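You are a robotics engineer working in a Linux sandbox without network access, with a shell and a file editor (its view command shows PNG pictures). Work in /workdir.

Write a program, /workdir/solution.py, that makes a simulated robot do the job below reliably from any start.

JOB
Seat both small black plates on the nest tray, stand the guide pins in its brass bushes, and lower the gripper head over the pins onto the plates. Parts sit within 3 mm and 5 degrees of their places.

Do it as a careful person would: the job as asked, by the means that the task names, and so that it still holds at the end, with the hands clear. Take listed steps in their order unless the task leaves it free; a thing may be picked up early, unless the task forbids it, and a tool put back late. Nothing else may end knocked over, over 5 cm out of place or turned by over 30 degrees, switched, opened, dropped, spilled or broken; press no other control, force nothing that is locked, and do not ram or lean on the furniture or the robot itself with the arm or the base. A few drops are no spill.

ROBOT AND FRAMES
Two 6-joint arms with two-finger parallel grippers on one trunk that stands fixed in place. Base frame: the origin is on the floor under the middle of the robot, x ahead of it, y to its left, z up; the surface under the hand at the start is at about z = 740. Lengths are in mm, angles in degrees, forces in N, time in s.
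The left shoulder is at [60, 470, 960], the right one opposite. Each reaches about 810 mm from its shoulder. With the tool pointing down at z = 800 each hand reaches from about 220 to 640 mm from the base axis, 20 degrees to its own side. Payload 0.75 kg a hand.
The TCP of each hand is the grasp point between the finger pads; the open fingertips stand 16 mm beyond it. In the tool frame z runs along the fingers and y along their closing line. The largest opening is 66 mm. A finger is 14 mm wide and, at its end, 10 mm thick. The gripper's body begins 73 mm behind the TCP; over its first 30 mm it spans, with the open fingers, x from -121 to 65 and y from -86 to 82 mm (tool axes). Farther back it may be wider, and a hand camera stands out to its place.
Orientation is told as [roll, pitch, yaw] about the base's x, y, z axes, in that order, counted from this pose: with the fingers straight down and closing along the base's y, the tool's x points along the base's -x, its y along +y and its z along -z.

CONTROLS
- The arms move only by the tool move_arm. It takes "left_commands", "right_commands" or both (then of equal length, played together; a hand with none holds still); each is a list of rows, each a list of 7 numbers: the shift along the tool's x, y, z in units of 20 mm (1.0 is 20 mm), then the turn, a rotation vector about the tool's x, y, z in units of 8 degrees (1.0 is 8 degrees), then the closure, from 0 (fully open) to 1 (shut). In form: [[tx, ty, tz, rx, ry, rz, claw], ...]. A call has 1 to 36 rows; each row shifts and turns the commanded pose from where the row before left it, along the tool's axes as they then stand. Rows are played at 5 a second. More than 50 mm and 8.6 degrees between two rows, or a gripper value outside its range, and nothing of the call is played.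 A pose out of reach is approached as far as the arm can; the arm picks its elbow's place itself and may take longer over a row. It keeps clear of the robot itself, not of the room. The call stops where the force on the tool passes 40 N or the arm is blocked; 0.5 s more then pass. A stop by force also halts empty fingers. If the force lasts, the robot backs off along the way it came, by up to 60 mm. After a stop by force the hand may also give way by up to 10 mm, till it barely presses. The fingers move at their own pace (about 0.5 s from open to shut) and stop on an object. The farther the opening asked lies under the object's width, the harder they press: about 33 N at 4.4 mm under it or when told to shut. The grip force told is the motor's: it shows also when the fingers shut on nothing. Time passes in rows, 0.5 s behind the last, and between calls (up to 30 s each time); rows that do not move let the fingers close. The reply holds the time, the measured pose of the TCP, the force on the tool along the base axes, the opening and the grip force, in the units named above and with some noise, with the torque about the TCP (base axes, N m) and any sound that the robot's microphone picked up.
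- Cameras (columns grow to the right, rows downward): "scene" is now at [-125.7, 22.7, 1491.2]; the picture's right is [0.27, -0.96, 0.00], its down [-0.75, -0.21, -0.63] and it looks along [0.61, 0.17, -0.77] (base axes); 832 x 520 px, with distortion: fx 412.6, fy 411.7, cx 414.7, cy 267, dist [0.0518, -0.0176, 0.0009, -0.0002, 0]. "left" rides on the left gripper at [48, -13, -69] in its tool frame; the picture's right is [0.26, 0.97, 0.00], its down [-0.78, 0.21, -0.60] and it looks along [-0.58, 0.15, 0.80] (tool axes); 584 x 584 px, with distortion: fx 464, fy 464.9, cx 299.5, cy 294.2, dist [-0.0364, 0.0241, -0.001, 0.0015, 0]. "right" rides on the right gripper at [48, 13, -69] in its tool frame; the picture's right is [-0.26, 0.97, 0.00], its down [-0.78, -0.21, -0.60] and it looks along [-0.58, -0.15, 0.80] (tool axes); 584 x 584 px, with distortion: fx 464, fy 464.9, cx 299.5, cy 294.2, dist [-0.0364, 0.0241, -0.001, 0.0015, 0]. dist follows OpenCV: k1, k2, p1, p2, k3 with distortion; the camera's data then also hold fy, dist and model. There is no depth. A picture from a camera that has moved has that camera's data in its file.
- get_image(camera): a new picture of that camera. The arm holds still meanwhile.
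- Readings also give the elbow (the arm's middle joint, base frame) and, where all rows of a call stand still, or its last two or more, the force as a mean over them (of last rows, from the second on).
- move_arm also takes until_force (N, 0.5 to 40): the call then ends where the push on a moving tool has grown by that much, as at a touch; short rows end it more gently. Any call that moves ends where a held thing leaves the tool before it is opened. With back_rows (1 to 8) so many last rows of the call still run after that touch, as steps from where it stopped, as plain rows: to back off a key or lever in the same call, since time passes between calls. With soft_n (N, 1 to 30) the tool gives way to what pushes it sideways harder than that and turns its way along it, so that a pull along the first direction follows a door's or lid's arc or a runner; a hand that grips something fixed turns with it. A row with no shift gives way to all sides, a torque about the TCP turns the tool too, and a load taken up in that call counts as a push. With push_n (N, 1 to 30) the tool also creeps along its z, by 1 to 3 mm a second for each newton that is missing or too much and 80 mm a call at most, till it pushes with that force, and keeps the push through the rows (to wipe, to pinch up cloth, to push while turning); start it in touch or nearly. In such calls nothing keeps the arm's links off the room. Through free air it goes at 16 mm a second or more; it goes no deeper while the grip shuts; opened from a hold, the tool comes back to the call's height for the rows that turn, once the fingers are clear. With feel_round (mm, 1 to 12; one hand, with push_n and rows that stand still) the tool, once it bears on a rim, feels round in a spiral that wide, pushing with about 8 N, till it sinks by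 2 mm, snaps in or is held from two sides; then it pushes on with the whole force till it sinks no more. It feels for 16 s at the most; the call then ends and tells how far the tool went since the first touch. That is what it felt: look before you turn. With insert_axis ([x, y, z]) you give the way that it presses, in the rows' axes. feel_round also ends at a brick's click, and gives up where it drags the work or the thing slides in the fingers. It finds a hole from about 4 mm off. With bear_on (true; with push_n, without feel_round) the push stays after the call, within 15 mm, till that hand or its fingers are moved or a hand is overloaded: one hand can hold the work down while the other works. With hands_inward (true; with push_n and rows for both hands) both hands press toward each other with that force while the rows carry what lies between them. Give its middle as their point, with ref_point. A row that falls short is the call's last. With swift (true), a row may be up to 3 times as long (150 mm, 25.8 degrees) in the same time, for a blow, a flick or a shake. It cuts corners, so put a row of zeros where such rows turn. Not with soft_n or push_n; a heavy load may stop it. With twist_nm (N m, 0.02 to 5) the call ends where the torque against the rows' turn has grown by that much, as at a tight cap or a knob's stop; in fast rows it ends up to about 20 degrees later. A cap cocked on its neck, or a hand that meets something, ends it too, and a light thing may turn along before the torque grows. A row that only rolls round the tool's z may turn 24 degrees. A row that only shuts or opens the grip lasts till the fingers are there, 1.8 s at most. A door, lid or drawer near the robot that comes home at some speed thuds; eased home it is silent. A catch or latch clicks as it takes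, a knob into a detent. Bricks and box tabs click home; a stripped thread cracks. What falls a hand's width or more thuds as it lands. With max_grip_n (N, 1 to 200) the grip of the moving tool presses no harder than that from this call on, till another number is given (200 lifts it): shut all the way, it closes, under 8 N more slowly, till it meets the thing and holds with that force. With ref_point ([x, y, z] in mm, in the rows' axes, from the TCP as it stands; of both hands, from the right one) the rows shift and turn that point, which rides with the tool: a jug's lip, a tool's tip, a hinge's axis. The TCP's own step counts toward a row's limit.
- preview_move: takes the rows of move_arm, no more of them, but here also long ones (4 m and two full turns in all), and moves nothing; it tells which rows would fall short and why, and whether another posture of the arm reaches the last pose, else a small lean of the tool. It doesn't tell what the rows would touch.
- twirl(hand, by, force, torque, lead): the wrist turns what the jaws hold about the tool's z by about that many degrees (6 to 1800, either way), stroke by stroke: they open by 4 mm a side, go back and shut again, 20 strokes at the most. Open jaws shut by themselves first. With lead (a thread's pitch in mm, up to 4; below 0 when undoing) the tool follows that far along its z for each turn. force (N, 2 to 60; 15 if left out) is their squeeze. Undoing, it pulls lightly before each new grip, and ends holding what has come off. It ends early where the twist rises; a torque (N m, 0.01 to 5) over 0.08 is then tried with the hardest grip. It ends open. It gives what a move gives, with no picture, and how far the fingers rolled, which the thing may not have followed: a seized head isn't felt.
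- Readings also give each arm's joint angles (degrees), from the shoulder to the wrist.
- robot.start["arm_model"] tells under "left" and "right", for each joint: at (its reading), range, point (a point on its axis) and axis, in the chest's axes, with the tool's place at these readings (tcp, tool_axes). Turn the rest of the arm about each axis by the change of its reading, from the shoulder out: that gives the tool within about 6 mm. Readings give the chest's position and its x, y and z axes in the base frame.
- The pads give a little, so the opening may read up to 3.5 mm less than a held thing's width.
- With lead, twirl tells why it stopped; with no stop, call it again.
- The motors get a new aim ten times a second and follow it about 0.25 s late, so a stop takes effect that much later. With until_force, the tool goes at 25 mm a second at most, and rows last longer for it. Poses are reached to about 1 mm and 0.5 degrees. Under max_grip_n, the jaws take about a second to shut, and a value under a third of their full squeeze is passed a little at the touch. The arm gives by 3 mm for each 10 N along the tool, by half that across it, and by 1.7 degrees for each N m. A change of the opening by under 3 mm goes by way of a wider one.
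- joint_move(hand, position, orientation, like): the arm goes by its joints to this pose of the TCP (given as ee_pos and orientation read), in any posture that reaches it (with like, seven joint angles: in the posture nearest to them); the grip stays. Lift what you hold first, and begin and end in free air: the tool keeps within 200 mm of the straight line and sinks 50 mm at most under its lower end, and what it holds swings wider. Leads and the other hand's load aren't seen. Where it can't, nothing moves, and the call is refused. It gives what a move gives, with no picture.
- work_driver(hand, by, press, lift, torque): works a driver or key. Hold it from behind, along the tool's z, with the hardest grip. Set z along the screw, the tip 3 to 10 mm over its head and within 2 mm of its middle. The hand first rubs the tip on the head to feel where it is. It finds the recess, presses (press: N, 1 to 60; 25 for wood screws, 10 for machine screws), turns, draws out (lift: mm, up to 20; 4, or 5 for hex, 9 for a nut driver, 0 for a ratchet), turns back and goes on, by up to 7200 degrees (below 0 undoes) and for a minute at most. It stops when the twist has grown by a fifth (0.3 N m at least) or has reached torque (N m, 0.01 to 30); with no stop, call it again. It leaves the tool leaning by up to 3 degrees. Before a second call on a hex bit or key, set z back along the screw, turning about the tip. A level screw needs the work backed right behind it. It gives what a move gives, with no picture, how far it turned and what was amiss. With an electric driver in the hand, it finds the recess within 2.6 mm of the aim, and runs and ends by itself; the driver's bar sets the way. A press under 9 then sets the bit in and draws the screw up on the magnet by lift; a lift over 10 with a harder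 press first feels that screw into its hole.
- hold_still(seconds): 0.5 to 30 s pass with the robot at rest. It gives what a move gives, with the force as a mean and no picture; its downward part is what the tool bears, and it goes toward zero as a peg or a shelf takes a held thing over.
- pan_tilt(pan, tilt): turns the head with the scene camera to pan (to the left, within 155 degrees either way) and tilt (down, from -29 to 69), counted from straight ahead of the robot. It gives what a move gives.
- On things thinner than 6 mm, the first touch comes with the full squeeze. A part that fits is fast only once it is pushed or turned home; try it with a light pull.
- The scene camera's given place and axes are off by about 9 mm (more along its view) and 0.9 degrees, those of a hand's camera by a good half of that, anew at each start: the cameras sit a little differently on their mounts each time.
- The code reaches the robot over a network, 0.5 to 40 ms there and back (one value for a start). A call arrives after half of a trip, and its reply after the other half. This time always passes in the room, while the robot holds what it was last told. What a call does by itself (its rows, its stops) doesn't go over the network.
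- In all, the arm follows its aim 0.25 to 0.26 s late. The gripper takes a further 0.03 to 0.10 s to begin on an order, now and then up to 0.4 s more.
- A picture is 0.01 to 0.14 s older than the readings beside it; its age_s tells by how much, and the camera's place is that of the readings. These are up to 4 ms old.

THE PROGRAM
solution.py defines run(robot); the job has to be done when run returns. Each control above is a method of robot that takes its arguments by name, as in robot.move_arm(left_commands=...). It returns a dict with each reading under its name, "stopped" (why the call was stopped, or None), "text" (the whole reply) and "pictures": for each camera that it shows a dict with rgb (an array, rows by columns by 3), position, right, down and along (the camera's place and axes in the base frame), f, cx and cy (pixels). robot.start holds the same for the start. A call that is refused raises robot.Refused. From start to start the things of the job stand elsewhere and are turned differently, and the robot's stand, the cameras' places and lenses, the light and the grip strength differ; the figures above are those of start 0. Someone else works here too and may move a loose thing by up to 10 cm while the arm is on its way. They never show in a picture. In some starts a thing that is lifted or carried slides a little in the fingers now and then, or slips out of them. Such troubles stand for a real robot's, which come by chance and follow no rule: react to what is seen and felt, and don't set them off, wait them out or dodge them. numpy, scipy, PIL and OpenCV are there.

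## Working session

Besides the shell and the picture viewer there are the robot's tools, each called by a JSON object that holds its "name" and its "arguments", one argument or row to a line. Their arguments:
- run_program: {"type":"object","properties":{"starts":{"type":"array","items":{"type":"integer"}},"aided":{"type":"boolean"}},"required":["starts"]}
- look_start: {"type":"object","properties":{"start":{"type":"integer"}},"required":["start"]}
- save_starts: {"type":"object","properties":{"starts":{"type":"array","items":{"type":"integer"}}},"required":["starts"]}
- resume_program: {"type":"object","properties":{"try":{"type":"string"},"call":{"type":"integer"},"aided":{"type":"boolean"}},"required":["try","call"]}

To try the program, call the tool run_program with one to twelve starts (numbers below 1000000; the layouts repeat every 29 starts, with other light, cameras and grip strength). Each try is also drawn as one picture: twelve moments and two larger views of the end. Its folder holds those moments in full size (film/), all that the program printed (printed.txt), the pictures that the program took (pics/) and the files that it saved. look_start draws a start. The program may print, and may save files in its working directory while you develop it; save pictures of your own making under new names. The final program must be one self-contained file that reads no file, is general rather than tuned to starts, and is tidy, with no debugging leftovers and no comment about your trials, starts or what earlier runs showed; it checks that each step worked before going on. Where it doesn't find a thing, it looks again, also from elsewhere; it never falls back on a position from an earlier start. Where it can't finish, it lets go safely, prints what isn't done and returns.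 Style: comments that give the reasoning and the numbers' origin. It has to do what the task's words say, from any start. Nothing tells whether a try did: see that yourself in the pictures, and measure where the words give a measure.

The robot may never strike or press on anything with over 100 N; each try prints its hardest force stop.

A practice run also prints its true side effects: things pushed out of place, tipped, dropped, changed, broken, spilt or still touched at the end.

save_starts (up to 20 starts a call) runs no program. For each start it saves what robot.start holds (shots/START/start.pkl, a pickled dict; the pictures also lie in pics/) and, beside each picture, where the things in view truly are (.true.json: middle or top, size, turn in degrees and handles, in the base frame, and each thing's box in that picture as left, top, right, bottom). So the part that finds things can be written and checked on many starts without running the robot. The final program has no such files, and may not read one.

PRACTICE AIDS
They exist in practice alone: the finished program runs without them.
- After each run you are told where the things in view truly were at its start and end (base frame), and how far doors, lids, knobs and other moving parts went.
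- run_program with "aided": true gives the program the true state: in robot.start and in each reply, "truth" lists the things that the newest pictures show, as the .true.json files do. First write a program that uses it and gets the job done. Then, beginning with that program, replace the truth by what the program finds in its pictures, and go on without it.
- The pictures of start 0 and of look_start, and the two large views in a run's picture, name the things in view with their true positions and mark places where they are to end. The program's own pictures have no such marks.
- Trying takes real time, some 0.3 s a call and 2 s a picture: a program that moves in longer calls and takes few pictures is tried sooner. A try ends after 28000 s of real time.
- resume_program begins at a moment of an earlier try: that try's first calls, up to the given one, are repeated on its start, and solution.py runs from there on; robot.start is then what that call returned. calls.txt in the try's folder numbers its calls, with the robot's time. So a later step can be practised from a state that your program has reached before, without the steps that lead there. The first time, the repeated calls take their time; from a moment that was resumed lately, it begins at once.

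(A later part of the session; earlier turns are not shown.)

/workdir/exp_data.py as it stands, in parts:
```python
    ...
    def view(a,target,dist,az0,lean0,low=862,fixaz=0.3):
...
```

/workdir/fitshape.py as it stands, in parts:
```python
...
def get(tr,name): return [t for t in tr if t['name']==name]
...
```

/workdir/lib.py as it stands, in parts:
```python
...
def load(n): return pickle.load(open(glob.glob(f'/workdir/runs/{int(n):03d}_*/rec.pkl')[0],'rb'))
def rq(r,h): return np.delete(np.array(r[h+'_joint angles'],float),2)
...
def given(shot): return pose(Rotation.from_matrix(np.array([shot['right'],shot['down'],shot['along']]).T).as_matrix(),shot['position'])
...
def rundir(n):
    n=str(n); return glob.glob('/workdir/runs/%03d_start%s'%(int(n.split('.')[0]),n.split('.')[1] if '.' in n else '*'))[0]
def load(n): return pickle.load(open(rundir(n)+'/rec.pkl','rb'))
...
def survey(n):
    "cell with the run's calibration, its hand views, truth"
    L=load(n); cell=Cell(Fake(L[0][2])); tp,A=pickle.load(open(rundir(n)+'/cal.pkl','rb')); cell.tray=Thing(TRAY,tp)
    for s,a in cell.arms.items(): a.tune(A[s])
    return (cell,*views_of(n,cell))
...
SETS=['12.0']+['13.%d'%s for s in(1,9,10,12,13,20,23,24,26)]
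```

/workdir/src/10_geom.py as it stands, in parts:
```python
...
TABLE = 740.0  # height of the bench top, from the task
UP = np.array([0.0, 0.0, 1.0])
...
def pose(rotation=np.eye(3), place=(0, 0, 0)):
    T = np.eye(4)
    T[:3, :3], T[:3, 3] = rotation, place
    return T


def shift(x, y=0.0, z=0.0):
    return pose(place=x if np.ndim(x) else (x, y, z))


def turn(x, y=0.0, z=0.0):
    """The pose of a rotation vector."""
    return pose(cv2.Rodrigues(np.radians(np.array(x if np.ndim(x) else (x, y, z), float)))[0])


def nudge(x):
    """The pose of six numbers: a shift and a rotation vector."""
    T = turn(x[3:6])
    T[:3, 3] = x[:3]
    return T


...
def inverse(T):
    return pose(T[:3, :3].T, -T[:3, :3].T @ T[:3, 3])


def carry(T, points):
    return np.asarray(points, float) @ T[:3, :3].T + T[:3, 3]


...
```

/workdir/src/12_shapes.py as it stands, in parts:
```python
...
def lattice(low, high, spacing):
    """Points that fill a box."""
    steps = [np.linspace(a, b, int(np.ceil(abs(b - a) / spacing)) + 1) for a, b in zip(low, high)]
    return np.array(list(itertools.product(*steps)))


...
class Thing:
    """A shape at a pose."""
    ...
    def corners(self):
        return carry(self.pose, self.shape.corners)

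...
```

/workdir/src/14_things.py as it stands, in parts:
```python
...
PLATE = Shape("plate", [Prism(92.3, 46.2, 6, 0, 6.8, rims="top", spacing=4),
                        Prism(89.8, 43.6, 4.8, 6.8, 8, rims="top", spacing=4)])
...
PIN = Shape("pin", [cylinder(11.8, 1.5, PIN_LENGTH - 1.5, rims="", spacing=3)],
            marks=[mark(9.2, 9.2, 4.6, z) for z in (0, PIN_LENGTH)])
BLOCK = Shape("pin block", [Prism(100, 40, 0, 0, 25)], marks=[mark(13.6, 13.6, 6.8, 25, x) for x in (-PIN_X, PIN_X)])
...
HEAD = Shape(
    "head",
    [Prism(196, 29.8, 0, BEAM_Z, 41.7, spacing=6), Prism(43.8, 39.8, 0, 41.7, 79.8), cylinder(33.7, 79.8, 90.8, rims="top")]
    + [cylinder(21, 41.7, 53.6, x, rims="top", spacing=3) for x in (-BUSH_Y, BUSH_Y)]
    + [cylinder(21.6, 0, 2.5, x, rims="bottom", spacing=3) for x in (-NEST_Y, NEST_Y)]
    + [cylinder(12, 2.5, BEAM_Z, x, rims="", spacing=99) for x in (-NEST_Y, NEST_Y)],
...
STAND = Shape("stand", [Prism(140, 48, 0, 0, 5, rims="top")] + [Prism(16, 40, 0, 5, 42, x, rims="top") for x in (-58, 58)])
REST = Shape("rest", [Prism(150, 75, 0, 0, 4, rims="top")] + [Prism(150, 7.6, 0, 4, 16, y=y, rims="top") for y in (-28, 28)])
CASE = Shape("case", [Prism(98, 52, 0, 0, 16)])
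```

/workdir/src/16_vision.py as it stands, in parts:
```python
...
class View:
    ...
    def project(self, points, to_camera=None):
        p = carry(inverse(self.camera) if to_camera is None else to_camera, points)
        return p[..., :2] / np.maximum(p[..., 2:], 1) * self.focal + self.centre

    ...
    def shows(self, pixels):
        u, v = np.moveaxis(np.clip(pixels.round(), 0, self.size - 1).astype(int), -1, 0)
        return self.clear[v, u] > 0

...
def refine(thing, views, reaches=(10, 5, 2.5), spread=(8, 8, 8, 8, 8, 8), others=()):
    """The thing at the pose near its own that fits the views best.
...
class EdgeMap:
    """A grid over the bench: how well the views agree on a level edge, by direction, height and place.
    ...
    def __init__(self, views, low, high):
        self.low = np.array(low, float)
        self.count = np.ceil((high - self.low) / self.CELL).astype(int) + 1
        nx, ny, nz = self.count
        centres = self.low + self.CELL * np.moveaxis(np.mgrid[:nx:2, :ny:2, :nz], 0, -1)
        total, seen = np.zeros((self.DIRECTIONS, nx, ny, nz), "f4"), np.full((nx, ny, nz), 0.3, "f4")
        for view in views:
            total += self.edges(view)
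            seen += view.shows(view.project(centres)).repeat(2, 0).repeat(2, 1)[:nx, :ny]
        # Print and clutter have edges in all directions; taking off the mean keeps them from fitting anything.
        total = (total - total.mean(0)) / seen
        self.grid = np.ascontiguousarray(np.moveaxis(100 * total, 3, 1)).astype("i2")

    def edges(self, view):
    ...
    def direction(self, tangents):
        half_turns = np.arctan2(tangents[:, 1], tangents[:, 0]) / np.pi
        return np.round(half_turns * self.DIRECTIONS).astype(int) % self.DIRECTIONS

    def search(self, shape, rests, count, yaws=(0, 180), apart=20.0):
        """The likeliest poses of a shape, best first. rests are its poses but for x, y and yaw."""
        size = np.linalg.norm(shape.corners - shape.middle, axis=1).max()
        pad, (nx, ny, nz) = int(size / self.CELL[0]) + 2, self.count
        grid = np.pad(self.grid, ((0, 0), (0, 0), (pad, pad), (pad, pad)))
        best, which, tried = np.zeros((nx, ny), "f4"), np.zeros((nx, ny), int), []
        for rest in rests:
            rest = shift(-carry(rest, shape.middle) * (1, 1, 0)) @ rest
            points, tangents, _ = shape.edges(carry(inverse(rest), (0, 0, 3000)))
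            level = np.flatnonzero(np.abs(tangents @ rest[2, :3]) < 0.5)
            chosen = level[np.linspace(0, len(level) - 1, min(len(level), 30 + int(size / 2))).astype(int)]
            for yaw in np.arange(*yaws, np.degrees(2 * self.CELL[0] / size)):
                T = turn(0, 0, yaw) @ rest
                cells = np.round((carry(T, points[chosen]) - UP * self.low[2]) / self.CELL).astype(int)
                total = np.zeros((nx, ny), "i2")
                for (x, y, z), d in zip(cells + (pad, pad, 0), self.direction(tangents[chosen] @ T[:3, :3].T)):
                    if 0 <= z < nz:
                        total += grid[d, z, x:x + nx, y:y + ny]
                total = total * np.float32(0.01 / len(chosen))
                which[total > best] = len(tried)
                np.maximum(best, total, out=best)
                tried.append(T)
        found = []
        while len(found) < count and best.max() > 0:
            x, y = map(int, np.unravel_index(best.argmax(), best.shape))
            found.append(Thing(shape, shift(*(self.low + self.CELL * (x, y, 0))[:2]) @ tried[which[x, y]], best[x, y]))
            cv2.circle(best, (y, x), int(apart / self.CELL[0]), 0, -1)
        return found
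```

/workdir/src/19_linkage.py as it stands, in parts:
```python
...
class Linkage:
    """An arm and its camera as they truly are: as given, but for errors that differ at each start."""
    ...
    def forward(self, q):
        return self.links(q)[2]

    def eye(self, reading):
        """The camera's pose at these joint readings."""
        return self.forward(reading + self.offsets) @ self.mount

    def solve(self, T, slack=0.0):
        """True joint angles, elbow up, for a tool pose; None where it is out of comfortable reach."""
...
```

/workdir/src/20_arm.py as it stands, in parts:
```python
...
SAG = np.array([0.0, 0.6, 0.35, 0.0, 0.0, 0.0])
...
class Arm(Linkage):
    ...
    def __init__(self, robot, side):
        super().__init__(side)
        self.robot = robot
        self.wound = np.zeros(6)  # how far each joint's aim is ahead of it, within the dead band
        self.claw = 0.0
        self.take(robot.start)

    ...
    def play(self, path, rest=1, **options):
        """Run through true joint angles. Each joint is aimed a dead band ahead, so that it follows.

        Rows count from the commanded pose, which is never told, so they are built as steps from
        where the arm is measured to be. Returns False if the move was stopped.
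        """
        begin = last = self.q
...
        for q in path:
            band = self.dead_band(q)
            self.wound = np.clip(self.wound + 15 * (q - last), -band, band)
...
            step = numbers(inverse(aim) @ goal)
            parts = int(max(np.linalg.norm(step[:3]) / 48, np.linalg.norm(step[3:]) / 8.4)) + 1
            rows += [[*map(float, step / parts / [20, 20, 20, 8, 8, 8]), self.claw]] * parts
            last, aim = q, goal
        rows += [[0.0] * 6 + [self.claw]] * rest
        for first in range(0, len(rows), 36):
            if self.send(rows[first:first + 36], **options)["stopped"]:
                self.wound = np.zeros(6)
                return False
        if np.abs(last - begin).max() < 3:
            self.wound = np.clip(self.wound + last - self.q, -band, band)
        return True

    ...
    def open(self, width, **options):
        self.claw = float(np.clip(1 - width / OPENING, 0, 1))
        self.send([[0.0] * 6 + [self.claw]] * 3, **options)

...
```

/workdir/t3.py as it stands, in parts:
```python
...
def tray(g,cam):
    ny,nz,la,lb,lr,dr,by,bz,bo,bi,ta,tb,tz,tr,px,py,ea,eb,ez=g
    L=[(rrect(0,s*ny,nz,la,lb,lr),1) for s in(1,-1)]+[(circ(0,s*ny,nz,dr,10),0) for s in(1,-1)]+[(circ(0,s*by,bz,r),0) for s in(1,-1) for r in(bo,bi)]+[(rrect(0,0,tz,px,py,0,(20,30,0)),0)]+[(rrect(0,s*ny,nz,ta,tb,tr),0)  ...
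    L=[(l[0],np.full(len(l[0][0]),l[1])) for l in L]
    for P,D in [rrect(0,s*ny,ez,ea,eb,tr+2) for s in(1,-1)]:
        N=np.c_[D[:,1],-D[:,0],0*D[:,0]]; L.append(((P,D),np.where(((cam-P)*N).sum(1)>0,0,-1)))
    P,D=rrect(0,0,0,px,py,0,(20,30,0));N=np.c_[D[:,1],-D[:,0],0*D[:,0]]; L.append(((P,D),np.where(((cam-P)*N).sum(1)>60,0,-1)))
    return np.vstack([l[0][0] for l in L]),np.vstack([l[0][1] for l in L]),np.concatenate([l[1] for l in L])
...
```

```bash
cd /workdir && cat > t28.py <<'E'
from lib import *
n='14.25'; L=load(n); A=Linkage('left'); C=None
for i,(name,k,r) in enumerate(L[1:]):
    if name=='move_arm' and 'left_commands' in k:
        if C is None: C=A.forward(rq(L[0][2],'left'))
        for row in k['left_commands']: C=C@nudge(np.array(row[:6])*[20,20,20,8,8,8])
        act=True
        if any('reach' in x for x in r): print([(x,r[x]) for x in r if 'reach' in x]); C=A.forward(rq(r,'left'))
    elif name=='move_arm': act=False
    if name in('move_arm','hold_still') and act and i>50:
        T=A.forward(rq(r,'left')); print(name[:4],r['time_s'],rq(r,'left'),(T[:3,3]-C[:3,3]).round(1),A.solve(C,30),np.array(r['left_force']),np.array(r['left_ee_pos'])-T[:3,3])
E
python t28.py
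```

```text
[('left hand out of reach, approached as far as the arm can', 'row 20 (row 20: the arm is stretched; short by 12.0 mm and 2.0 degrees)')]
move 142.7 [ 48.1  64.9  14.9 -21.1 105.1 -73.3] [0. 0. 0.] [ 48.1  64.9  14.9 -21.1 105.1 -73.3] [-1.5  2.7  0.4] [-0.45 -1.34 -0.3 ]
hold 143.7 [ 47.9  64.9  14.5 -21.1 105.2 -73.3] [1.7 1.1 2. ] [ 48.1  64.9  14.9 -21.1 105.1 -73.3] [-1.3  2.5 -0.1] [-0.94 -0.31 -0.15]
hold 144.7 [ 47.9  65.   14.4 -21.1 105.2 -73.3] [1.8 1.  1.4] [ 48.1  64.9  14.9 -21.1 105.1 -73.3] [-2.2  1.7  1.6] [-1.02 -0.21  0.36]
move 150.2 [ 61.6  41.5  66.6 -22.8  66.1  87.4] [ 0.6  5.  -9.7] [ 61.8   40.88  65.83 -22.43  66.3   87.09] [ 3.6 -6.7 -0.6] [-0.09  0.73 -0.11]
hold 151.2 [ 61.6  41.4  66.6 -22.8  66.   87.4] [ 0.8  4.5 -8.8] [ 61.8   40.88  65.83 -22.43  66.3   87.09] [ 3.1 -6.1 -2.1] [-0.38  1.2  -0.9 ]
move 155.9 [-14.1 -20.8 125.1   5.1  75.5  -2.1] [-1.4 -0.2 -1.1] [-13.13 -20.72 124.77   3.92  75.47  -0.89] [3.6 1.1 0.2] [-0.87  1.32  0.4 ]
move 212.2 [ 37.1  63.8  18.  -21.4  95.9 -94.2] [-0.8 -0.7  4.3] None [-3.2  3.   1. ] [-0.6   0.51  0.48]
hold 213.2 [ 37.   63.6  16.8 -21.5  97.1 -94.6] [-1.   0.9 12.6] None [-8.7  6.8  1.3] [-0.08  0.04  0.14]
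hold 214.2 [ 37.   63.6  16.7 -21.5  97.1 -94.6] [-0.8  0.8 13.1] None [-9.   6.4  1.3] [-0.26  0.28 -0.29]
move 220.6 [ 47.4  47.9  56.4 -21.3  69.6  84.2] [  0.6   5.  -11.4] [ 47.81  47.07  55.86 -21.36  69.92  84.4 ] [ 5.3 -5.9 -1.8] [-1.22 -0.53  0.97]
hold 221.6 [ 47.4  47.8  56.5 -21.3  69.6  84.2] [  0.5   5.2 -10.9] [ 47.81  47.07  55.86 -21.36  69.92  84.4 ] [ 6.2 -5.1 -0.7] [-1.13 -0.73  0.71]
move 223.4 [ 47.5  44.5  57.3 -21.4  69.3  84.5] [ -0.2   3.7 -12.1] [ 47.81  43.61  56.8  -21.64  69.5   84.67] [ 6.5 -6.6 -1.5] [ 0.93  0.46 -0.28]
move 229.8 [ 56.4  57.2  31.8 -19.8  87.  -88.1] [2.5 3.8 4.5] [ 56.74  58.36  30.35 -19.59  87.48 -88.28] [-4.7  7.1 -0.7] [-0.39 -0.3   0.01]
hold 230.8 [ 56.4  57.2  31.8 -19.8  87.  -88.1] [2.5 3.8 4.5] [ 56.74  58.36  30.35 -19.59  87.48 -88.28] [-3.3  7.5 -0.7] [-0.39 -0.4   0.01]
move 237.2 [58.1 51.3 46.2 -9.4 75.9 74.7] [  2.1   4.4 -11.9] [58.42 50.49 45.51 -9.14 76.34 74.53] [ 5.2 -8.7 -0.5] [ 0.61  1.39 -0.79]
hold 238.2 [58.1 51.3 46.2 -9.4 75.9 74.7] [  2.1   4.4 -11.9] [58.42 50.49 45.51 -9.14 76.34 74.53] [ 5.3 -8.3 -1.1] [ 0.61  1.39 -0.59]
```

```bash
cd /workdir && python - <<'E'
s=open('src/20_arm.py').read()
s=s.replace("        self.robot = robot\n","        self.robot, self.given = robot, Linkage(side)\n")
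s=s.replace('''        Rows count from the commanded pose, which is never told, so they are built as steps from
        where the arm is measured to be. Returns False if the move was stopped.''','''        Rows count from the commanded pose, which is never told, so they are built as steps from
        where the arm is read to be. Returns False if the move was stopped.''')
s=s.replace("aim, rows = self.forward(begin + self.wound - SAG), []","aim, rows = self.given.forward(self.reading + self.wound - SAG), []")
s=s.replace("goal = self.forward(q + self.wound - SAG)","goal = self.given.forward(q - self.offsets + self.wound - SAG)")
open('src/20_arm.py','w').write(s)
E
cat > src/17_find.py <<'E'


# ---------------------------------------------------------------- finding things

def resting(shape, height, about_x=0.0, about_y=0.0):
    """A shape's pose with its middle at a height over the bench, and tilted."""
    return shift(0, 0, TABLE + height) @ turn(about_x, about_y, 0) @ shift(-shape.middle)


# How each thing may lie. A plate may be propped on a rib or a case by its end or by its side.
RESTS = {
    HEAD: [resting(HEAD, 45.4), resting(HEAD, 49, 0, 5), resting(HEAD, 53), resting(HEAD, 20, 90)],
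    PLATE: [resting(PLATE, z) for z in (4, 20)] + [resting(PLATE, 12, 0, 11), resting(PLATE, 16, 0, 17),
                                                   resting(PLATE, 13, 21), resting(PLATE, 8, 8)],
    PIN: [resting(PIN, 6, 0, 90)],
    **{shape: [shift(0, 0, TABLE)] for shape in (BLOCK, CASE, REST, STAND)}}


def showing(thing, views, most=5):
    """The views that show a thing best: much of it, and from near."""
    shares = [view.shows(view.project(thing.corners)).mean() for view in views]
    worth = [share / np.linalg.norm(view.camera[:3, 3] - thing.middle) for share, view in zip(shares, views)]
    return [views[i] for i in np.argsort(worth)[::-1] if shares[i] > 0.4][:most]


def colourfulness(thing, views):
    """How far from grey the top of a thing is, from 0 to 1."""
    top = carry(thing.pose, lattice(0.8 * thing.shape.corners.min(0), 0.8 * thing.shape.corners.max(0), 8) * (1, 1, 0)
                + UP * thing.shape.corners[:, 2].max())
    colours = [view.colours(pixels[view.shows(pixels)][None])[0] for view in views
               for pixels in [view.project(top)] if view.shows(pixels).any()]
    colours = np.vstack(colours + [np.ones((1, 3))])
    return float(np.mean(np.ptp(colours, axis=1) / (colours.max(1) + 20)))
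E
cat > t29.py <<'E'
from fitshape import *
import time
NAME={HEAD:'gripper head',PLATE:'small black plate',BLOCK:'pin block',CASE:'case',REST:'ribbed rest',STAND:'parking stand'}
for n in sys.argv[1:] or SETS:
    cell,V,tr=survey(n); V=[v for v in V if v.reading[2]>22]; t0=time.time(); c=cell.tray.pose[:3,3]; tt=get(tr,'nest tray')[0]['centre']
    E=EdgeMap(V,c+(-90,-460,-4),c+(440,220,96)); print(n,len(V),'map',round(time.time()-t0,1)); acc=[cell.tray]
    for S,name in NAME.items():
        t0=time.time(); G=E.search(S,RESTS[S],6 if S in(PLATE,CASE) else 3,(0,360) if len(RESTS[S])>1 else (0,180)); t1=time.time(); out=''; F=[]
        for g in G:
            vs=showing(g,V)
            if not vs: continue
            f=refine(g,vs,(8,4,2),(6,6,4,8,8,6) if S in(HEAD,PLATE) else (6,6,1,.3,.3,6),acc); d=min([np.linalg.norm(carry(cell.tray.pose,np.array(t['centre'])-(tt[0],tt[1],740))-f.middle) for t in get(tr,name)]+[999])
            out+=' | %.2f %.2f c%.2f%s'%(g.score,f.score,colourfulness(f,vs),' *%.1f'%d if d<20 else ''); F.append(f)
        acc+=sorted(F,key=lambda f:-f.score)[:2 if S in(PLATE,CASE) else 1]
        print('  %-5s %.1f %.1f'%(S.name[:5],t1-t0,time.time()-t1),out)
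E
python t29.py
```

```text
12.0 20 map 6.1
  head  1.2 0.9  | 0.35 0.29 c0.11 | 0.33 0.28 c0.10 | 0.33 0.30 c0.10
  plate 0.5 1.1  | 0.62 0.94 c0.05 *1.1 | 0.60 0.50 c0.03 | 0.56 0.71 c0.03 | 0.50 0.80 c0.05 *0.7 | 0.50 0.88 c0.04 | 0.49 0.46 c0.07
  pin b 0.1 0.6  | 0.44 0.50 c0.02 | 0.43 0.85 c0.05 *0.4 | 0.42 0.44 c0.02
  case  0.2 0.9  | 0.55 0.61 c0.04 | 0.55 0.47 c0.04 | 0.53 0.90 c0.24 *1.4 | 0.53 0.36 c0.04 | 0.52 0.78 c0.32 *1.2 | 0.48 0.67 c0.03
  rest  0.1 0.7  | 0.65 0.97 c0.04 *0.9 | 0.51 0.68 c0.06 | 0.50 0.58 c0.05
  stand 0.1 0.7  | 0.38 0.27 c0.09 | 0.36 0.22 c0.10 | 0.33 0.72 c0.10 *0.9
13.1 22 map 6.5
  head  1.1 1.3  | 0.33 0.88 c0.09 *1.8 | 0.33 0.26 c0.20 | 0.31 0.21 c0.09
  plate 0.6 1.4  | 0.62 0.94 c0.03 *2.0 | 0.59 0.58 c0.03 | 0.58 0.79 c0.03 | 0.50 0.89 c0.04 *1.6 | 0.47 0.61 c0.07 | 0.46 0.68 c0.08
  pin b 0.2 0.5  | 0.43 0.85 c0.03 *0.6 | 0.42 0.40 c0.03 | 0.42 0.33 c0.03
  case  0.1 1.0  | 0.60 0.95 c0.30 *1.0 | 0.53 0.94 c0.24 *0.7 | 0.47 0.65 c0.07 | 0.46 0.64 c0.03 | 0.46 0.69 c0.03 | 0.45 0.43 c0.06
  rest  0.1 0.8  | 0.45 0.93 c0.02 *1.2 | 0.35 0.63 c0.05 | 0.35 0.34 c0.05
  stand 0.2 0.7  | 0.34 0.91 c0.05 *2.0 | 0.30 0.24 c0.09 | 0.30 0.27 c0.08
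13.9 21 map 5.7
  head  1.0 1.0  | 0.38 0.81 c0.08 *3.1 | 0.30 0.18 c0.11 | 0.29 0.40 c0.07
  plate 0.5 1.3  | 0.60 0.47 c0.07 | 0.58 0.85 c0.06 *1.3 | 0.57 0.50 c0.07 | 0.52 0.87 c0.12 *1.8 | 0.48 0.37 c0.11 | 0.47 0.73 c0.12
  pin b 0.1 0.5  | 0.42 0.36 c0.07 | 0.41 0.31 c0.07 | 0.39 0.32 c0.13
  case  0.1 1.1  | 0.58 0.94 c0.29 *1.2 | 0.51 0.96 c0.25 *0.8 | 0.49 0.68 c0.11 | 0.46 0.56 c0.11 | 0.45 0.73 c0.08 | 0.45 0.49 c0.07
  rest  0.1 0.8  | 0.34 0.29 c0.10 | 0.33 0.35 c0.22 | 0.32 0.28 c0.11
  stand 0.1 0.7  | 0.32 0.84 c0.08 *1.6 | 0.31 0.28 c0.16 | 0.30 0.19 c0.18
13.10 21 map 5.7
  head  1.0 0.8  | 0.36 0.83 c0.11 *2.0 | 0.32 0.31 c0.17 | 0.32 0.25 c0.05
  plate 0.4 1.0  | 0.61 0.87 c0.03 *3.2 | 0.59 0.57 c0.06 | 0.59 0.60 c0.06 | 0.54 0.91 c0.04 *1.8 | 0.47 0.34 c0.11 | 0.47 0.73 c0.10
  pin b 0.1 0.3  | 0.43 0.23 c0.05 | 0.43 0.48 c0.06 | 0.41 0.75 c0.06 *0.4
  case  0.1 1.0  | 0.59 0.94 c0.29 *1.7 | 0.55 0.92 c0.24 *1.6 | 0.48 0.62 c0.11 | 0.47 0.60 c0.05 | 0.47 0.53 c0.06 | 0.46 0.51 c0.04
  rest  0.1 0.7  | 0.50 0.96 c0.04 *1.6 | 0.40 0.61 c0.06 | 0.37 0.70 c0.05 *18.2
  stand 0.1 0.7  | 0.47 0.91 c0.12 *1.2 | 0.33 0.51 c0.11 *15.7 | 0.31 0.36 c0.08
13.12 21 map 6.1
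  head  1.2 1.0  | 0.31 0.25 c0.11 | 0.31 0.87 c0.14 *2.5 | 0.30 0.21 c0.10
  plate 0.6 1.1  | 0.59 0.57 c0.09 | 0.57 0.72 c0.09 | 0.50 0.87 c0.06 *0.3 | 0.50 0.86 c0.05 *0.5 | 0.49 0.56 c0.06 | 0.48 0.48 c0.07
  pin b 0.1 0.6  | 0.46 0.79 c0.06 *0.5 | 0.44 0.35 c0.09 | 0.42 0.40 c0.08
  case  0.1 1.1  | 0.55 0.97 c0.25 *1.0 | 0.50 0.46 c0.06 | 0.49 0.69 c0.12 | 0.48 0.74 c0.08 | 0.46 0.51 c0.12 | 0.46 0.58 c0.08
  rest  0.2 0.8  | 0.52 0.94 c0.05 *1.0 | 0.42 0.65 c0.07 *18.8 | 0.38 0.69 c0.06 *17.0
  stand 0.1 0.5  | 0.35 0.20 c0.11 | 0.34 0.91 c0.10 *2.4 | 0.32 0.20 c0.16
13.13 20 map 5.6
  head  1.0 1.0  | 0.35 0.83 c0.07 *2.0 | 0.34 0.29 c0.07 | 0.33 0.20 c0.20
  plate 0.6 1.4  | 0.60 0.53 c0.05 | 0.57 0.67 c0.05 | 0.55 0.96 c0.06 *2.0 | 0.54 0.89 c0.07 *0.9 | 0.47 0.57 c0.06 | 0.47 0.74 c0.11
  pin b 0.1 0.5  | 0.43 0.38 c0.05 | 0.43 0.38 c0.05 | 0.42 0.82 c0.07 *0.8
  case  0.1 1.3  | 0.60 0.95 c0.29 *1.1 | 0.55 0.96 c0.24 *0.9 | 0.55 0.57 c0.06 | 0.53 0.53 c0.06 | 0.53 0.41 c0.06 | 0.47 0.67 c0.10
  rest  0.2 1.0  | 0.60 0.95 c0.06 *1.5 | 0.51 0.77 c0.06 *12.6 | 0.48 0.87 c0.06 *15.6
  stand 0.1 0.7  | 0.39 0.42 c0.07 | 0.35 0.90 c0.08 *2.2 | 0.31 0.17 c0.09
13.20 21 map 5.5
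  head  0.9 0.9  | 0.31 0.32 c0.06 | 0.31 0.84 c0.12 *1.8 | 0.31 0.23 c0.08
  plate 0.5 1.1  | 0.61 0.61 c0.04 | 0.58 0.92 c0.03 *1.1 | 0.57 0.68 c0.04 | 0.52 0.81 c0.03 *1.0 | 0.48 0.34 c0.09 | 0.45 0.64 c0.09
  pin b 0.1 0.4  | 0.43 0.25 c0.04 | 0.43 0.34 c0.04 | 0.39 0.40 c0.03
  case  0.1 0.7  | 0.56 0.95 c0.27 *1.5 | 0.55 0.75 c0.03 | 0.53 0.54 c0.03 | 0.47 0.60 c0.03 | 0.47 0.71 c0.04 | 0.47 0.65 c0.08
  rest  0.1 0.6  | 0.61 0.95 c0.03 *1.3 | 0.49 0.63 c0.04 *19.4 | 0.47 0.83 c0.04
  stand 0.1 0.5  | 0.37 0.28 c0.06 | 0.36 0.21 c0.12 | 0.35 0.91 c0.09 *1.6
13.23 19 map 4.5
  head  0.9 0.8  | 0.34 0.83 c0.12 *1.2 | 0.33 0.25 c0.09 | 0.32 0.29 c0.09
  plate 0.4 1.2  | 0.62 0.87 c0.04 *1.5 | 0.59 0.56 c0.05 | 0.56 0.61 c0.03 | 0.50 0.85 c0.05 *1.2 | 0.48 0.55 c0.05 | 0.47 0.34 c0.10
  pin b 0.1 0.5  | 0.47 0.82 c0.05 *0.5 | 0.43 0.61 c0.03 | 0.41 0.21 c0.05
  case  0.1 1.1  | 0.57 0.27 c0.05 | 0.55 0.38 c0.05 | 0.52 0.53 c0.06 | 0.52 0.27 c0.05 | 0.50 0.91 c0.29 *1.0 | 0.48 0.95 c0.24 *1.3
  rest  0.1 0.9  | 0.67 0.97 c0.05 *0.9 | 0.54 0.72 c0.06 *17.8 | 0.51 0.67 c0.07
  stand 0.1 0.7  | 0.46 0.92 c0.09 *1.8 | 0.39 0.38 c0.10 | 0.34 0.32 c0.13
13.24 21 map 5.5
  head  0.9 1.0  | 0.41 0.87 c0.16 *1.2 | 0.34 0.38 c0.03 | 0.33 0.45 c0.27 *16.7
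  plate 0.5 0.9  | 0.58 0.54 c0.02 | 0.57 0.63 c0.02 | 0.57 0.86 c0.05 *1.8 | 0.53 0.89 c0.04 *1.1 | 0.50 0.59 c0.25 | 0.48 0.54 c0.07
  pin b 0.1 0.3  | 0.44 0.82 c0.04 *1.0 | 0.43 0.25 c0.02 | 0.43 0.42 c0.02
  case  0.1 1.0  | 0.55 0.97 c0.25 *0.9 | 0.48 0.96 c0.25 *1.2 | 0.47 0.66 c0.07 | 0.47 0.60 c0.04 | 0.47 0.75 c0.02 | 0.47 0.58 c0.02
  rest  0.1 0.8  | 0.45 0.34 c0.15 | 0.39 0.35 c0.12 | 0.38 0.52 c0.04 *3.6
  stand 0.1 0.8  | 0.48 0.95 c0.13 *1.3 | 0.34 0.53 c0.14 *15.7 | 0.33 0.29 c0.18
13.26 21 map 5.8
  head  1.1 0.2  | 0.48 0.16 c0.10 | 0.43 0.10 c0.10
  plate 0.6 0.4  | 1.20 0.12 c0.05 | 0.96 0.02 c0.10 | 0.85 0.00 c0.05 | 0.77 0.28 c0.06 | 0.74 0.52 c0.07 | 0.65 0.04 c0.05
  pin b 0.1 0.4  | 0.52 0.07 c0.05 | 0.45 0.87 c0.06 *0.7 | 0.44 0.40 c0.03
  case  0.1 0.9  | 0.88 0.33 c0.05 | 0.70 0.48 c0.05 | 0.60 0.96 c0.32 *0.8 | 0.58 0.11 c0.09 | 0.58 0.55 c0.05 | 0.57 0.52 c0.05
  rest  0.2 0.8  | 0.66 0.96 c0.04 *1.4 | 0.52 0.69 c0.08 | 0.50 0.66 c0.06
  stand 0.1 0.3  | 0.64 0.16 c0.06 | 0.62 0.15 c0.04 | 0.56 0.07 c0.10
```

```bash
cd /workdir && python - <<'E'
s=open('src/16_vision.py').read()
i=s.index('    def search(')
s=s[:i]+'''    def search(self, shape, rests, count, yaws=(0, 360), apart=20.0):
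        """The likeliest poses of a shape, best first. rests are its poses but for x, y and yaw.

        Its edges count in four groups, one for each side, and all have to fit: else any long
        line, such as a mat's border, would pass for half a thing.
        """
        size = np.linalg.norm(shape.corners - shape.middle, axis=1).max()
        pad, (nx, ny, nz) = int(size / self.CELL[0]) + 2, self.count
        grid = np.pad(self.grid, ((0, 0), (0, 0), (pad, pad), (pad, pad)))
        best, which, tried = np.zeros((nx, ny), "f4"), np.zeros((nx, ny), int), []
        for rest in rests:
            rest = shift(-carry(rest, shape.middle) * (1, 1, 0)) @ rest
            points, tangents, _ = shape.edges(carry(inverse(rest), (0, 0, 3000)))
            points, tangents = carry(rest, points), tangents @ rest[:3, :3].T
            sides = np.where(np.abs(tangents[:, 0]) > 0.7, points[:, 1] > 0, 2 + (points[:, 0] > 0))
            groups = [np.flatnonzero((sides == side) & (np.abs(tangents[:, 2]) < 0.5)) for side in range(4)]
            groups = [group[::len(group) // 22 + 1] for group in groups]
            for yaw in np.arange(*yaws, np.degrees(1.6 * self.CELL[0] / size)):
                T, product = turn(0, 0, yaw), np.ones((nx, ny), "f4")
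                cells = np.round((carry(T, points) - UP * self.low[2]) / self.CELL).astype(int) + (pad, pad, 0)
                directions = self.direction(tangents @ T[:3, :3].T)
                for group in groups:
                    total = np.zeros((nx, ny), "i2")
                    for (x, y, z), d in zip(cells[group].tolist(), directions[group].tolist()):
                        if 0 <= z < nz:
                            total += grid[d, z, x:x + nx, y:y + ny]
                    product *= np.maximum(total * np.float32(0.01 / len(group)), 0) + 0.03
                which[product > best] = len(tried)
                np.maximum(best, product, out=best)
                tried.append(T @ rest)
        found = []
        for _ in range(count):
            x, y = map(int, np.unravel_index(best.argmax(), best.shape))
            place = shift(*(self.low + self.CELL * (x, y, 0))[:2])
            found.append(Thing(shape, place @ tried[which[x, y]], best[x, y] ** 0.25))
            cv2.circle(best, (y, x), int(apart / self.CELL[0]), 0, -1)
        return found
'''
s=s.replace('np.full((nx, ny, nz), 0.3, "f4")','np.full((nx, ny, nz), 0.8, "f4")')
open('src/16_vision.py','w').write(s)
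E
python t29.py | grep -v map | cut -c1-170 | sort -s -k1,1
```

```text
  case  0.1 1.0  | 0.55 0.90 c0.24 *1.4 | 0.50 0.50 c0.03 | 0.49 0.70 c0.03 | 0.44 0.43 c0.09 | 0.42 0.92 c0.32 *1.2 | 0.41 0.64 c0.03
  case  0.1 1.0  | 0.56 0.95 c0.30 *1.0 | 0.55 0.94 c0.24 *0.7 | 0.49 0.63 c0.03 | 0.47 0.54 c0.03 | 0.44 0.68 c0.02 | 0.41 0.45 c0.06
  case  0.1 1.0  | 0.57 0.94 c0.29 *1.2 | 0.52 0.94 c0.25 *0.9 | 0.48 0.56 c0.07 | 0.48 0.47 c0.07 | 0.44 0.74 c0.08 | 0.42 0.65 c0.08
  case  0.1 0.9  | 0.56 0.94 c0.29 *1.6 | 0.55 0.92 c0.24 *1.7 | 0.49 0.52 c0.06 | 0.47 0.60 c0.05 | 0.43 0.57 c0.07 | 0.40 0.50 c0.08
  case  0.1 1.1  | 0.57 0.96 c0.25 *1.0 | 0.50 0.58 c0.08 | 0.49 0.76 c0.08 | 0.43 0.54 c0.08 | 0.43 0.29 c0.07 | 0.40 0.46 c0.06
  case  0.1 1.0  | 0.56 0.94 c0.29 *1.1 | 0.56 0.96 c0.24 *0.9 | 0.48 0.53 c0.05 | 0.46 0.62 c0.05 | 0.42 0.66 c0.06 | 0.37 0.68 c0.05
  case  0.1 1.0  | 0.54 0.95 c0.27 *1.6 | 0.49 0.59 c0.04 | 0.47 0.50 c0.04 | 0.43 0.66 c0.03 | 0.37 0.44 c0.04 | 0.37 0.63 c0.03
  case  0.1 1.0  | 0.49 0.57 c0.03 | 0.48 0.95 c0.24 *1.3 | 0.48 0.66 c0.05 | 0.43 0.38 c0.04 | 0.42 0.91 c0.29 *1.0 | 0.41 0.71 c0.05
  case  0.1 1.0  | 0.56 0.97 c0.25 *1.0 | 0.49 0.60 c0.02 | 0.49 0.59 c0.02 | 0.44 0.69 c0.02 | 0.40 0.62 c0.02 | 0.40 0.29 c0.06
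  case  0.1 1.2  | 0.56 0.98 c0.27 *1.3 | 0.54 0.96 c0.32 *0.8 | 0.48 0.61 c0.03 | 0.45 0.63 c0.04 | 0.42 0.62 c0.04 | 0.40 0.43 c0.10
  head  1.5 1.0  | 0.28 0.89 c0.08 *0.8 | 0.23 0.25 c0.11 | 0.22 0.19 c0.10
  head  1.4 0.9  | 0.31 0.88 c0.09 *1.8 | 0.23 0.19 c0.10 | 0.22 0.16 c0.08
  head  1.1 0.6  | 0.32 0.81 c0.08 *3.1 | 0.22 0.14 c0.14 | 0.22 0.15 c0.15
  head  1.4 0.8  | 0.29 0.84 c0.11 *2.0 | 0.23 0.16 c0.10 | 0.22 0.15 c0.09
  head  1.6 1.1  | 0.31 0.87 c0.14 *2.5 | 0.24 0.23 c0.11 | 0.23 0.19 c0.11
  head  1.7 0.9  | 0.33 0.83 c0.07 *2.0 | 0.24 0.21 c0.10 | 0.23 0.21 c0.12
  head  1.9 1.0  | 0.29 0.84 c0.12 *1.8 | 0.24 0.21 c0.09 | 0.23 0.21 c0.07
  head  1.5 0.9  | 0.30 0.83 c0.12 *1.2 | 0.22 0.30 c0.13 | 0.22 0.12 c0.14
  head  1.4 0.9  | 0.32 0.87 c0.16 *1.2 | 0.22 0.23 c0.10 | 0.22 0.21 c0.10
  head  1.5 0.9  | 0.35 0.90 c0.16 *1.1 | 0.22 0.18 c0.10 | 0.22 0.18 c0.11
  pin b 0.1 0.5  | 0.46 0.85 c0.05 *0.4 | 0.45 0.51 c0.03 | 0.44 0.47 c0.03
  pin b 0.2 0.5  | 0.45 0.39 c0.03 | 0.44 0.48 c0.03 | 0.44 0.85 c0.03 *0.6
  pin b 0.1 0.5  | 0.43 0.42 c0.07 | 0.42 0.34 c0.07 | 0.39 0.72 c0.09 *0.2
  pin b 0.1 0.4  | 0.45 0.26 c0.06 | 0.45 0.29 c0.06 | 0.42 0.75 c0.06 *0.4
  pin b 0.2 0.5  | 0.47 0.79 c0.06 *0.5 | 0.44 0.51 c0.08 | 0.44 0.40 c0.08
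  pin b 0.1 0.5  | 0.45 0.39 c0.06 | 0.44 0.82 c0.07 *0.7 | 0.44 0.42 c0.05
  pin b 0.1 0.5  | 0.46 0.19 c0.04 | 0.44 0.49 c0.04 | 0.38 0.36 c0.06
  pin b 0.1 0.5  | 0.47 0.82 c0.05 *0.5 | 0.44 0.49 c0.03 | 0.44 0.32 c0.04
  pin b 0.1 0.5  | 0.45 0.82 c0.04 *0.9 | 0.45 0.42 c0.02 | 0.44 0.41 c0.02
  pin b 0.2 0.5  | 0.46 0.87 c0.06 *0.7 | 0.44 0.35 c0.04 | 0.44 0.41 c0.03
  plate 1.0 1.3  | 0.62 0.94 c0.05 *1.1 | 0.61 0.51 c0.03 | 0.57 0.72 c0.03 | 0.40 0.47 c0.22 | 0.37 0.80 c0.05 *0.7 | 0.37 0.52 c0.18
  plate 0.9 1.4  | 0.62 0.93 c0.03 *2.0 | 0.60 0.58 c0.03 | 0.59 0.77 c0.03 | 0.51 0.89 c0.04 *1.6 | 0.41 0.60 c0.30 | 0.35 0.48 c0.03
  plate 0.6 1.0  | 0.60 0.44 c0.07 | 0.59 0.50 c0.07 | 0.58 0.87 c0.12 *1.8 | 0.56 0.85 c0.06 *1.3 | 0.38 0.55 c0.29 | 0.36 0.47 c0.24
  plate 0.9 0.9  | 0.61 0.87 c0.03 *3.1 | 0.61 0.56 c0.06 | 0.60 0.57 c0.06 | 0.54 0.91 c0.04 *1.8 | 0.42 0.56 c0.06 | 0.39 0.59 c0.27
  plate 1.0 1.6  | 0.60 0.57 c0.09 | 0.58 0.72 c0.09 | 0.51 0.85 c0.05 *0.4 | 0.49 0.87 c0.06 *0.3 | 0.42 0.50 c0.06 | 0.41 0.47 c0.22
  plate 1.0 1.5  | 0.60 0.56 c0.05 | 0.59 0.59 c0.05 | 0.50 0.88 c0.07 *0.8 | 0.49 0.96 c0.06 *2.0 | 0.41 0.59 c0.29 | 0.38 0.47 c0.06
  plate 0.9 1.2  | 0.62 0.61 c0.04 | 0.59 0.62 c0.04 | 0.53 0.92 c0.03 *1.1 | 0.51 0.81 c0.03 *1.0 | 0.38 0.58 c0.27 | 0.35 0.63 c0.04
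  plate 0.9 1.3  | 0.62 0.87 c0.04 *1.5 | 0.60 0.54 c0.05 | 0.58 0.64 c0.03 | 0.46 0.85 c0.05 *1.3 | 0.38 0.50 c0.05 | 0.38 0.56 c0.23
  plate 0.9 1.2  | 0.60 0.54 c0.02 | 0.58 0.63 c0.02 | 0.53 0.86 c0.05 *1.8 | 0.49 0.89 c0.04 *1.1 | 0.42 0.59 c0.25 | 0.42 0.50 c0.04
  plate 1.1 1.5  | 0.62 0.92 c0.06 *1.7 | 0.59 0.71 c0.04 | 0.58 0.78 c0.03 | 0.53 0.91 c0.05 *1.5 | 0.41 0.55 c0.05 | 0.37 0.55 c0.25
  rest  0.3 1.0  | 0.55 0.98 c0.04 *1.2 | 0.36 0.57 c0.05 *13.4 | 0.34 0.20 c0.13
  rest  0.2 0.9  | 0.38 0.93 c0.02 *1.2 | 0.37 0.31 c0.07 | 0.37 0.30 c0.07
  rest  0.2 0.6  | 0.38 0.20 c0.13 | 0.36 0.33 c0.10 | 0.34 0.28 c0.10
  rest  0.1 0.5  | 0.42 0.96 c0.04 *1.7 | 0.39 0.33 c0.10 | 0.36 0.30 c0.11
  rest  0.2 0.8  | 0.41 0.37 c0.10 | 0.39 0.94 c0.05 *1.0 | 0.36 0.25 c0.20
  rest  0.2 0.8  | 0.46 0.95 c0.06 *1.5 | 0.36 0.33 c0.09 | 0.34 0.31 c0.09
  rest  0.1 0.9  | 0.48 0.96 c0.03 *1.3 | 0.39 0.26 c0.08 | 0.38 0.23 c0.08
  rest  0.1 0.8  | 0.55 0.97 c0.05 *0.9 | 0.35 0.47 c0.06 *15.5 | 0.34 0.34 c0.09
  rest  0.2 0.8  | 0.39 0.27 c0.07 | 0.38 0.30 c0.20 | 0.34 0.62 c0.05 *7.6
  rest  0.2 1.0  | 0.53 0.98 c0.04 *1.4 | 0.36 0.33 c0.08 | 0.35 0.35 c0.15
  stand 0.2 0.6  | 0.32 0.22 c0.15 | 0.30 0.89 c0.10 *0.9 | 0.29 0.22 c0.14
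  stand 0.2 0.6  | 0.32 0.21 c0.07 | 0.31 0.26 c0.08 | 0.30 0.21 c0.08
  stand 0.1 0.7  | 0.33 0.84 c0.08 *1.6 | 0.31 0.18 c0.11 | 0.31 0.27 c0.16
  stand 0.1 0.7  | 0.49 0.91 c0.12 *1.2 | 0.32 0.18 c0.10 | 0.31 0.51 c0.11 *15.7
  stand 0.2 0.8  | 0.34 0.20 c0.11 | 0.33 0.20 c0.16 | 0.32 0.33 c0.10
  stand 0.2 0.7  | 0.35 0.33 c0.07 | 0.32 0.17 c0.09 | 0.31 0.18 c0.09
  stand 0.2 0.7  | 0.37 0.21 c0.12 | 0.34 0.19 c0.08 | 0.32 0.14 c0.08
  stand 0.2 0.8  | 0.47 0.92 c0.10 *1.8 | 0.32 0.51 c0.11 *15.6 | 0.31 0.19 c0.15
  stand 0.2 0.9  | 0.49 0.94 c0.13 *1.3 | 0.34 0.54 c0.14 *15.7 | 0.32 0.17 c0.06
  stand 0.2 0.8  | 0.49 0.91 c0.14 *1.3 | 0.32 0.14 c0.07 | 0.31 0.43 c0.10
```

```bash
cd /workdir && python - <<'E'
s=open('src/16_vision.py').read()
s=s.replace('''    def search(self, shape''','''    def erase(self, thing):
        """Take out the edges of a thing that is known."""
        for solid in thing.shape.solids:
            cells = np.round((carry(thing.pose, solid.corners) - self.low) / self.CELL).astype("i4")
            inside = cv2.fillConvexPoly(np.zeros(self.count[:2], "u1"), cv2.convexHull(cells[:, 1::-1].copy()), 1)
            self.grid[:, max(cells[:, 2].min() - 3, 0):cells[:, 2].max() + 1, cv2.dilate(inside, None) > 0] = 0

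    def search(self, shape''')
open('src/16_vision.py','w').write(s)
s=open('src/17_find.py').read()
i=s.index('def colourfulness')
s=s[:i]+'''def find(shape, edges, views, others):
    """The thing of this shape that fits the views best, or None if none fits well.

    In the edge map's best guesses, real things have 0.75 to 0.98 of their edges borne out,
    and mistaken ones seldom over 0.6.
    """
    spread = (6, 6, 4, 8, 8, 6) if shape in (HEAD, PLATE, PIN) else (6, 6, 1, 0.3, 0.3, 6)
    best = Thing(shape, np.eye(4), 0.65)
    for guess in edges.search(shape, RESTS[shape], 8):
        if best.score < 0.85 and showing(guess, views):
            found = refine(guess, showing(guess, views), (8, 4, 2), spread, others)
            best = max(best, found, key=lambda thing: thing.score)
    return best if best.score > 0.65 else None
'''
open('src/17_find.py','w').write(s)
E
cat > t29.py <<'E'
from fitshape import *
import time
NAME={HEAD:'gripper head',PLATE:'small black plate',BLOCK:'pin block',CASE:'case',REST:'ribbed rest',STAND:'parking stand'}
for n in sys.argv[1:] or SETS:
    cell,V,tr=survey(n); V=[v for v in V if v.reading[2]>22]; t0=time.time(); c=cell.tray.pose[:3,3]; tt=get(tr,'nest tray')[0]['centre']
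    E=EdgeMap(V,c+(-90,-460,-4),c+(440,220,96)); acc=[cell.tray]; E.erase(cell.tray); out=n
    for S in (HEAD,CASE,CASE,PLATE,PLATE,BLOCK,REST,STAND):
        f=find(S,E,V,acc)
        if f is None: out+=' | no '+S.name; continue
        d=min([np.linalg.norm(carry(cell.tray.pose,np.array(t['centre'])-(tt[0],tt[1],740))-f.middle) for t in get(tr,NAME[S])]+[999])
        out+=' | %s %.2f %.1f'%(S.name[:4],f.score,d); acc.append(f); E.erase(f)
    print(out,round(time.time()-t0)); pickle.dump([(t.shape.name,t.pose) for t in acc],open(rundir(n)+'/found.pkl','wb'))
E
python t29.py
```

```text
12.0 | head 0.89 0.8 | case 0.90 1.3 | case 0.77 1.2 | plat 0.94 1.1 | plat 0.93 0.9 | pin  0.85 0.4 | rest 0.98 1.2 | stan 0.89 0.9 13
13.1 | head 0.88 1.8 | case 0.95 1.0 | case 0.94 0.7 | plat 0.93 2.0 | plat 0.89 1.6 | pin  0.85 0.6 | rest 0.93 1.2 | stan 0.91 1.9 16
13.9 | head 0.81 3.1 | case 0.94 1.2 | case 0.94 0.9 | plat 0.87 1.8 | plat 0.85 1.3 | pin  0.72 0.2 | rest 0.88 0.8 | stan 0.83 1.8 19
13.10 | head 0.84 2.0 | case 0.94 1.6 | case 0.92 1.7 | plat 0.87 3.1 | plat 0.87 3.1 | pin  0.75 0.4 | rest 0.75 1.7 | stan 0.91 1.2 16
13.12 | head 0.87 2.5 | case 0.96 1.0 | case 0.65 0.6 | plat 0.87 0.3 | plat 0.85 0.4 | pin  0.79 0.5 | rest 0.94 1.0 | stan 0.91 2.3 18
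13.13 | head 0.83 2.0 | case 0.94 0.9 | case 0.94 1.1 | plat 0.88 0.8 | plat 0.96 2.0 | pin  0.82 0.7 | rest 0.68 27.9 | stan 0.90 2.2 14
13.20 | head 0.84 1.8 | case 0.95 1.6 | case 0.77 1.7 | plat 0.92 1.1 | plat 0.81 1.0 | pin  0.78 0.4 | rest 0.96 1.3 | stan 0.91 1.6 20
13.23 | head 0.83 1.2 | case 0.95 1.3 | case 0.71 1.1 | plat 0.87 1.5 | plat 0.85 1.3 | pin  0.82 0.5 | rest 0.97 0.9 | stan 0.92 1.8 17
13.24 | head 0.87 1.2 | case 0.97 1.0 | case 0.71 1.2 | plat 0.86 1.8 | plat 0.89 1.1 | pin  0.82 0.9 | rest 0.96 1.6 | stan 0.94 1.3 18
13.26 | head 0.90 1.1 | case 0.98 1.3 | case 0.96 0.8 | plat 0.92 1.7 | plat 0.91 1.5 | pin  0.87 0.7 | rest 0.98 1.4 | stan 0.91 1.3 15
```

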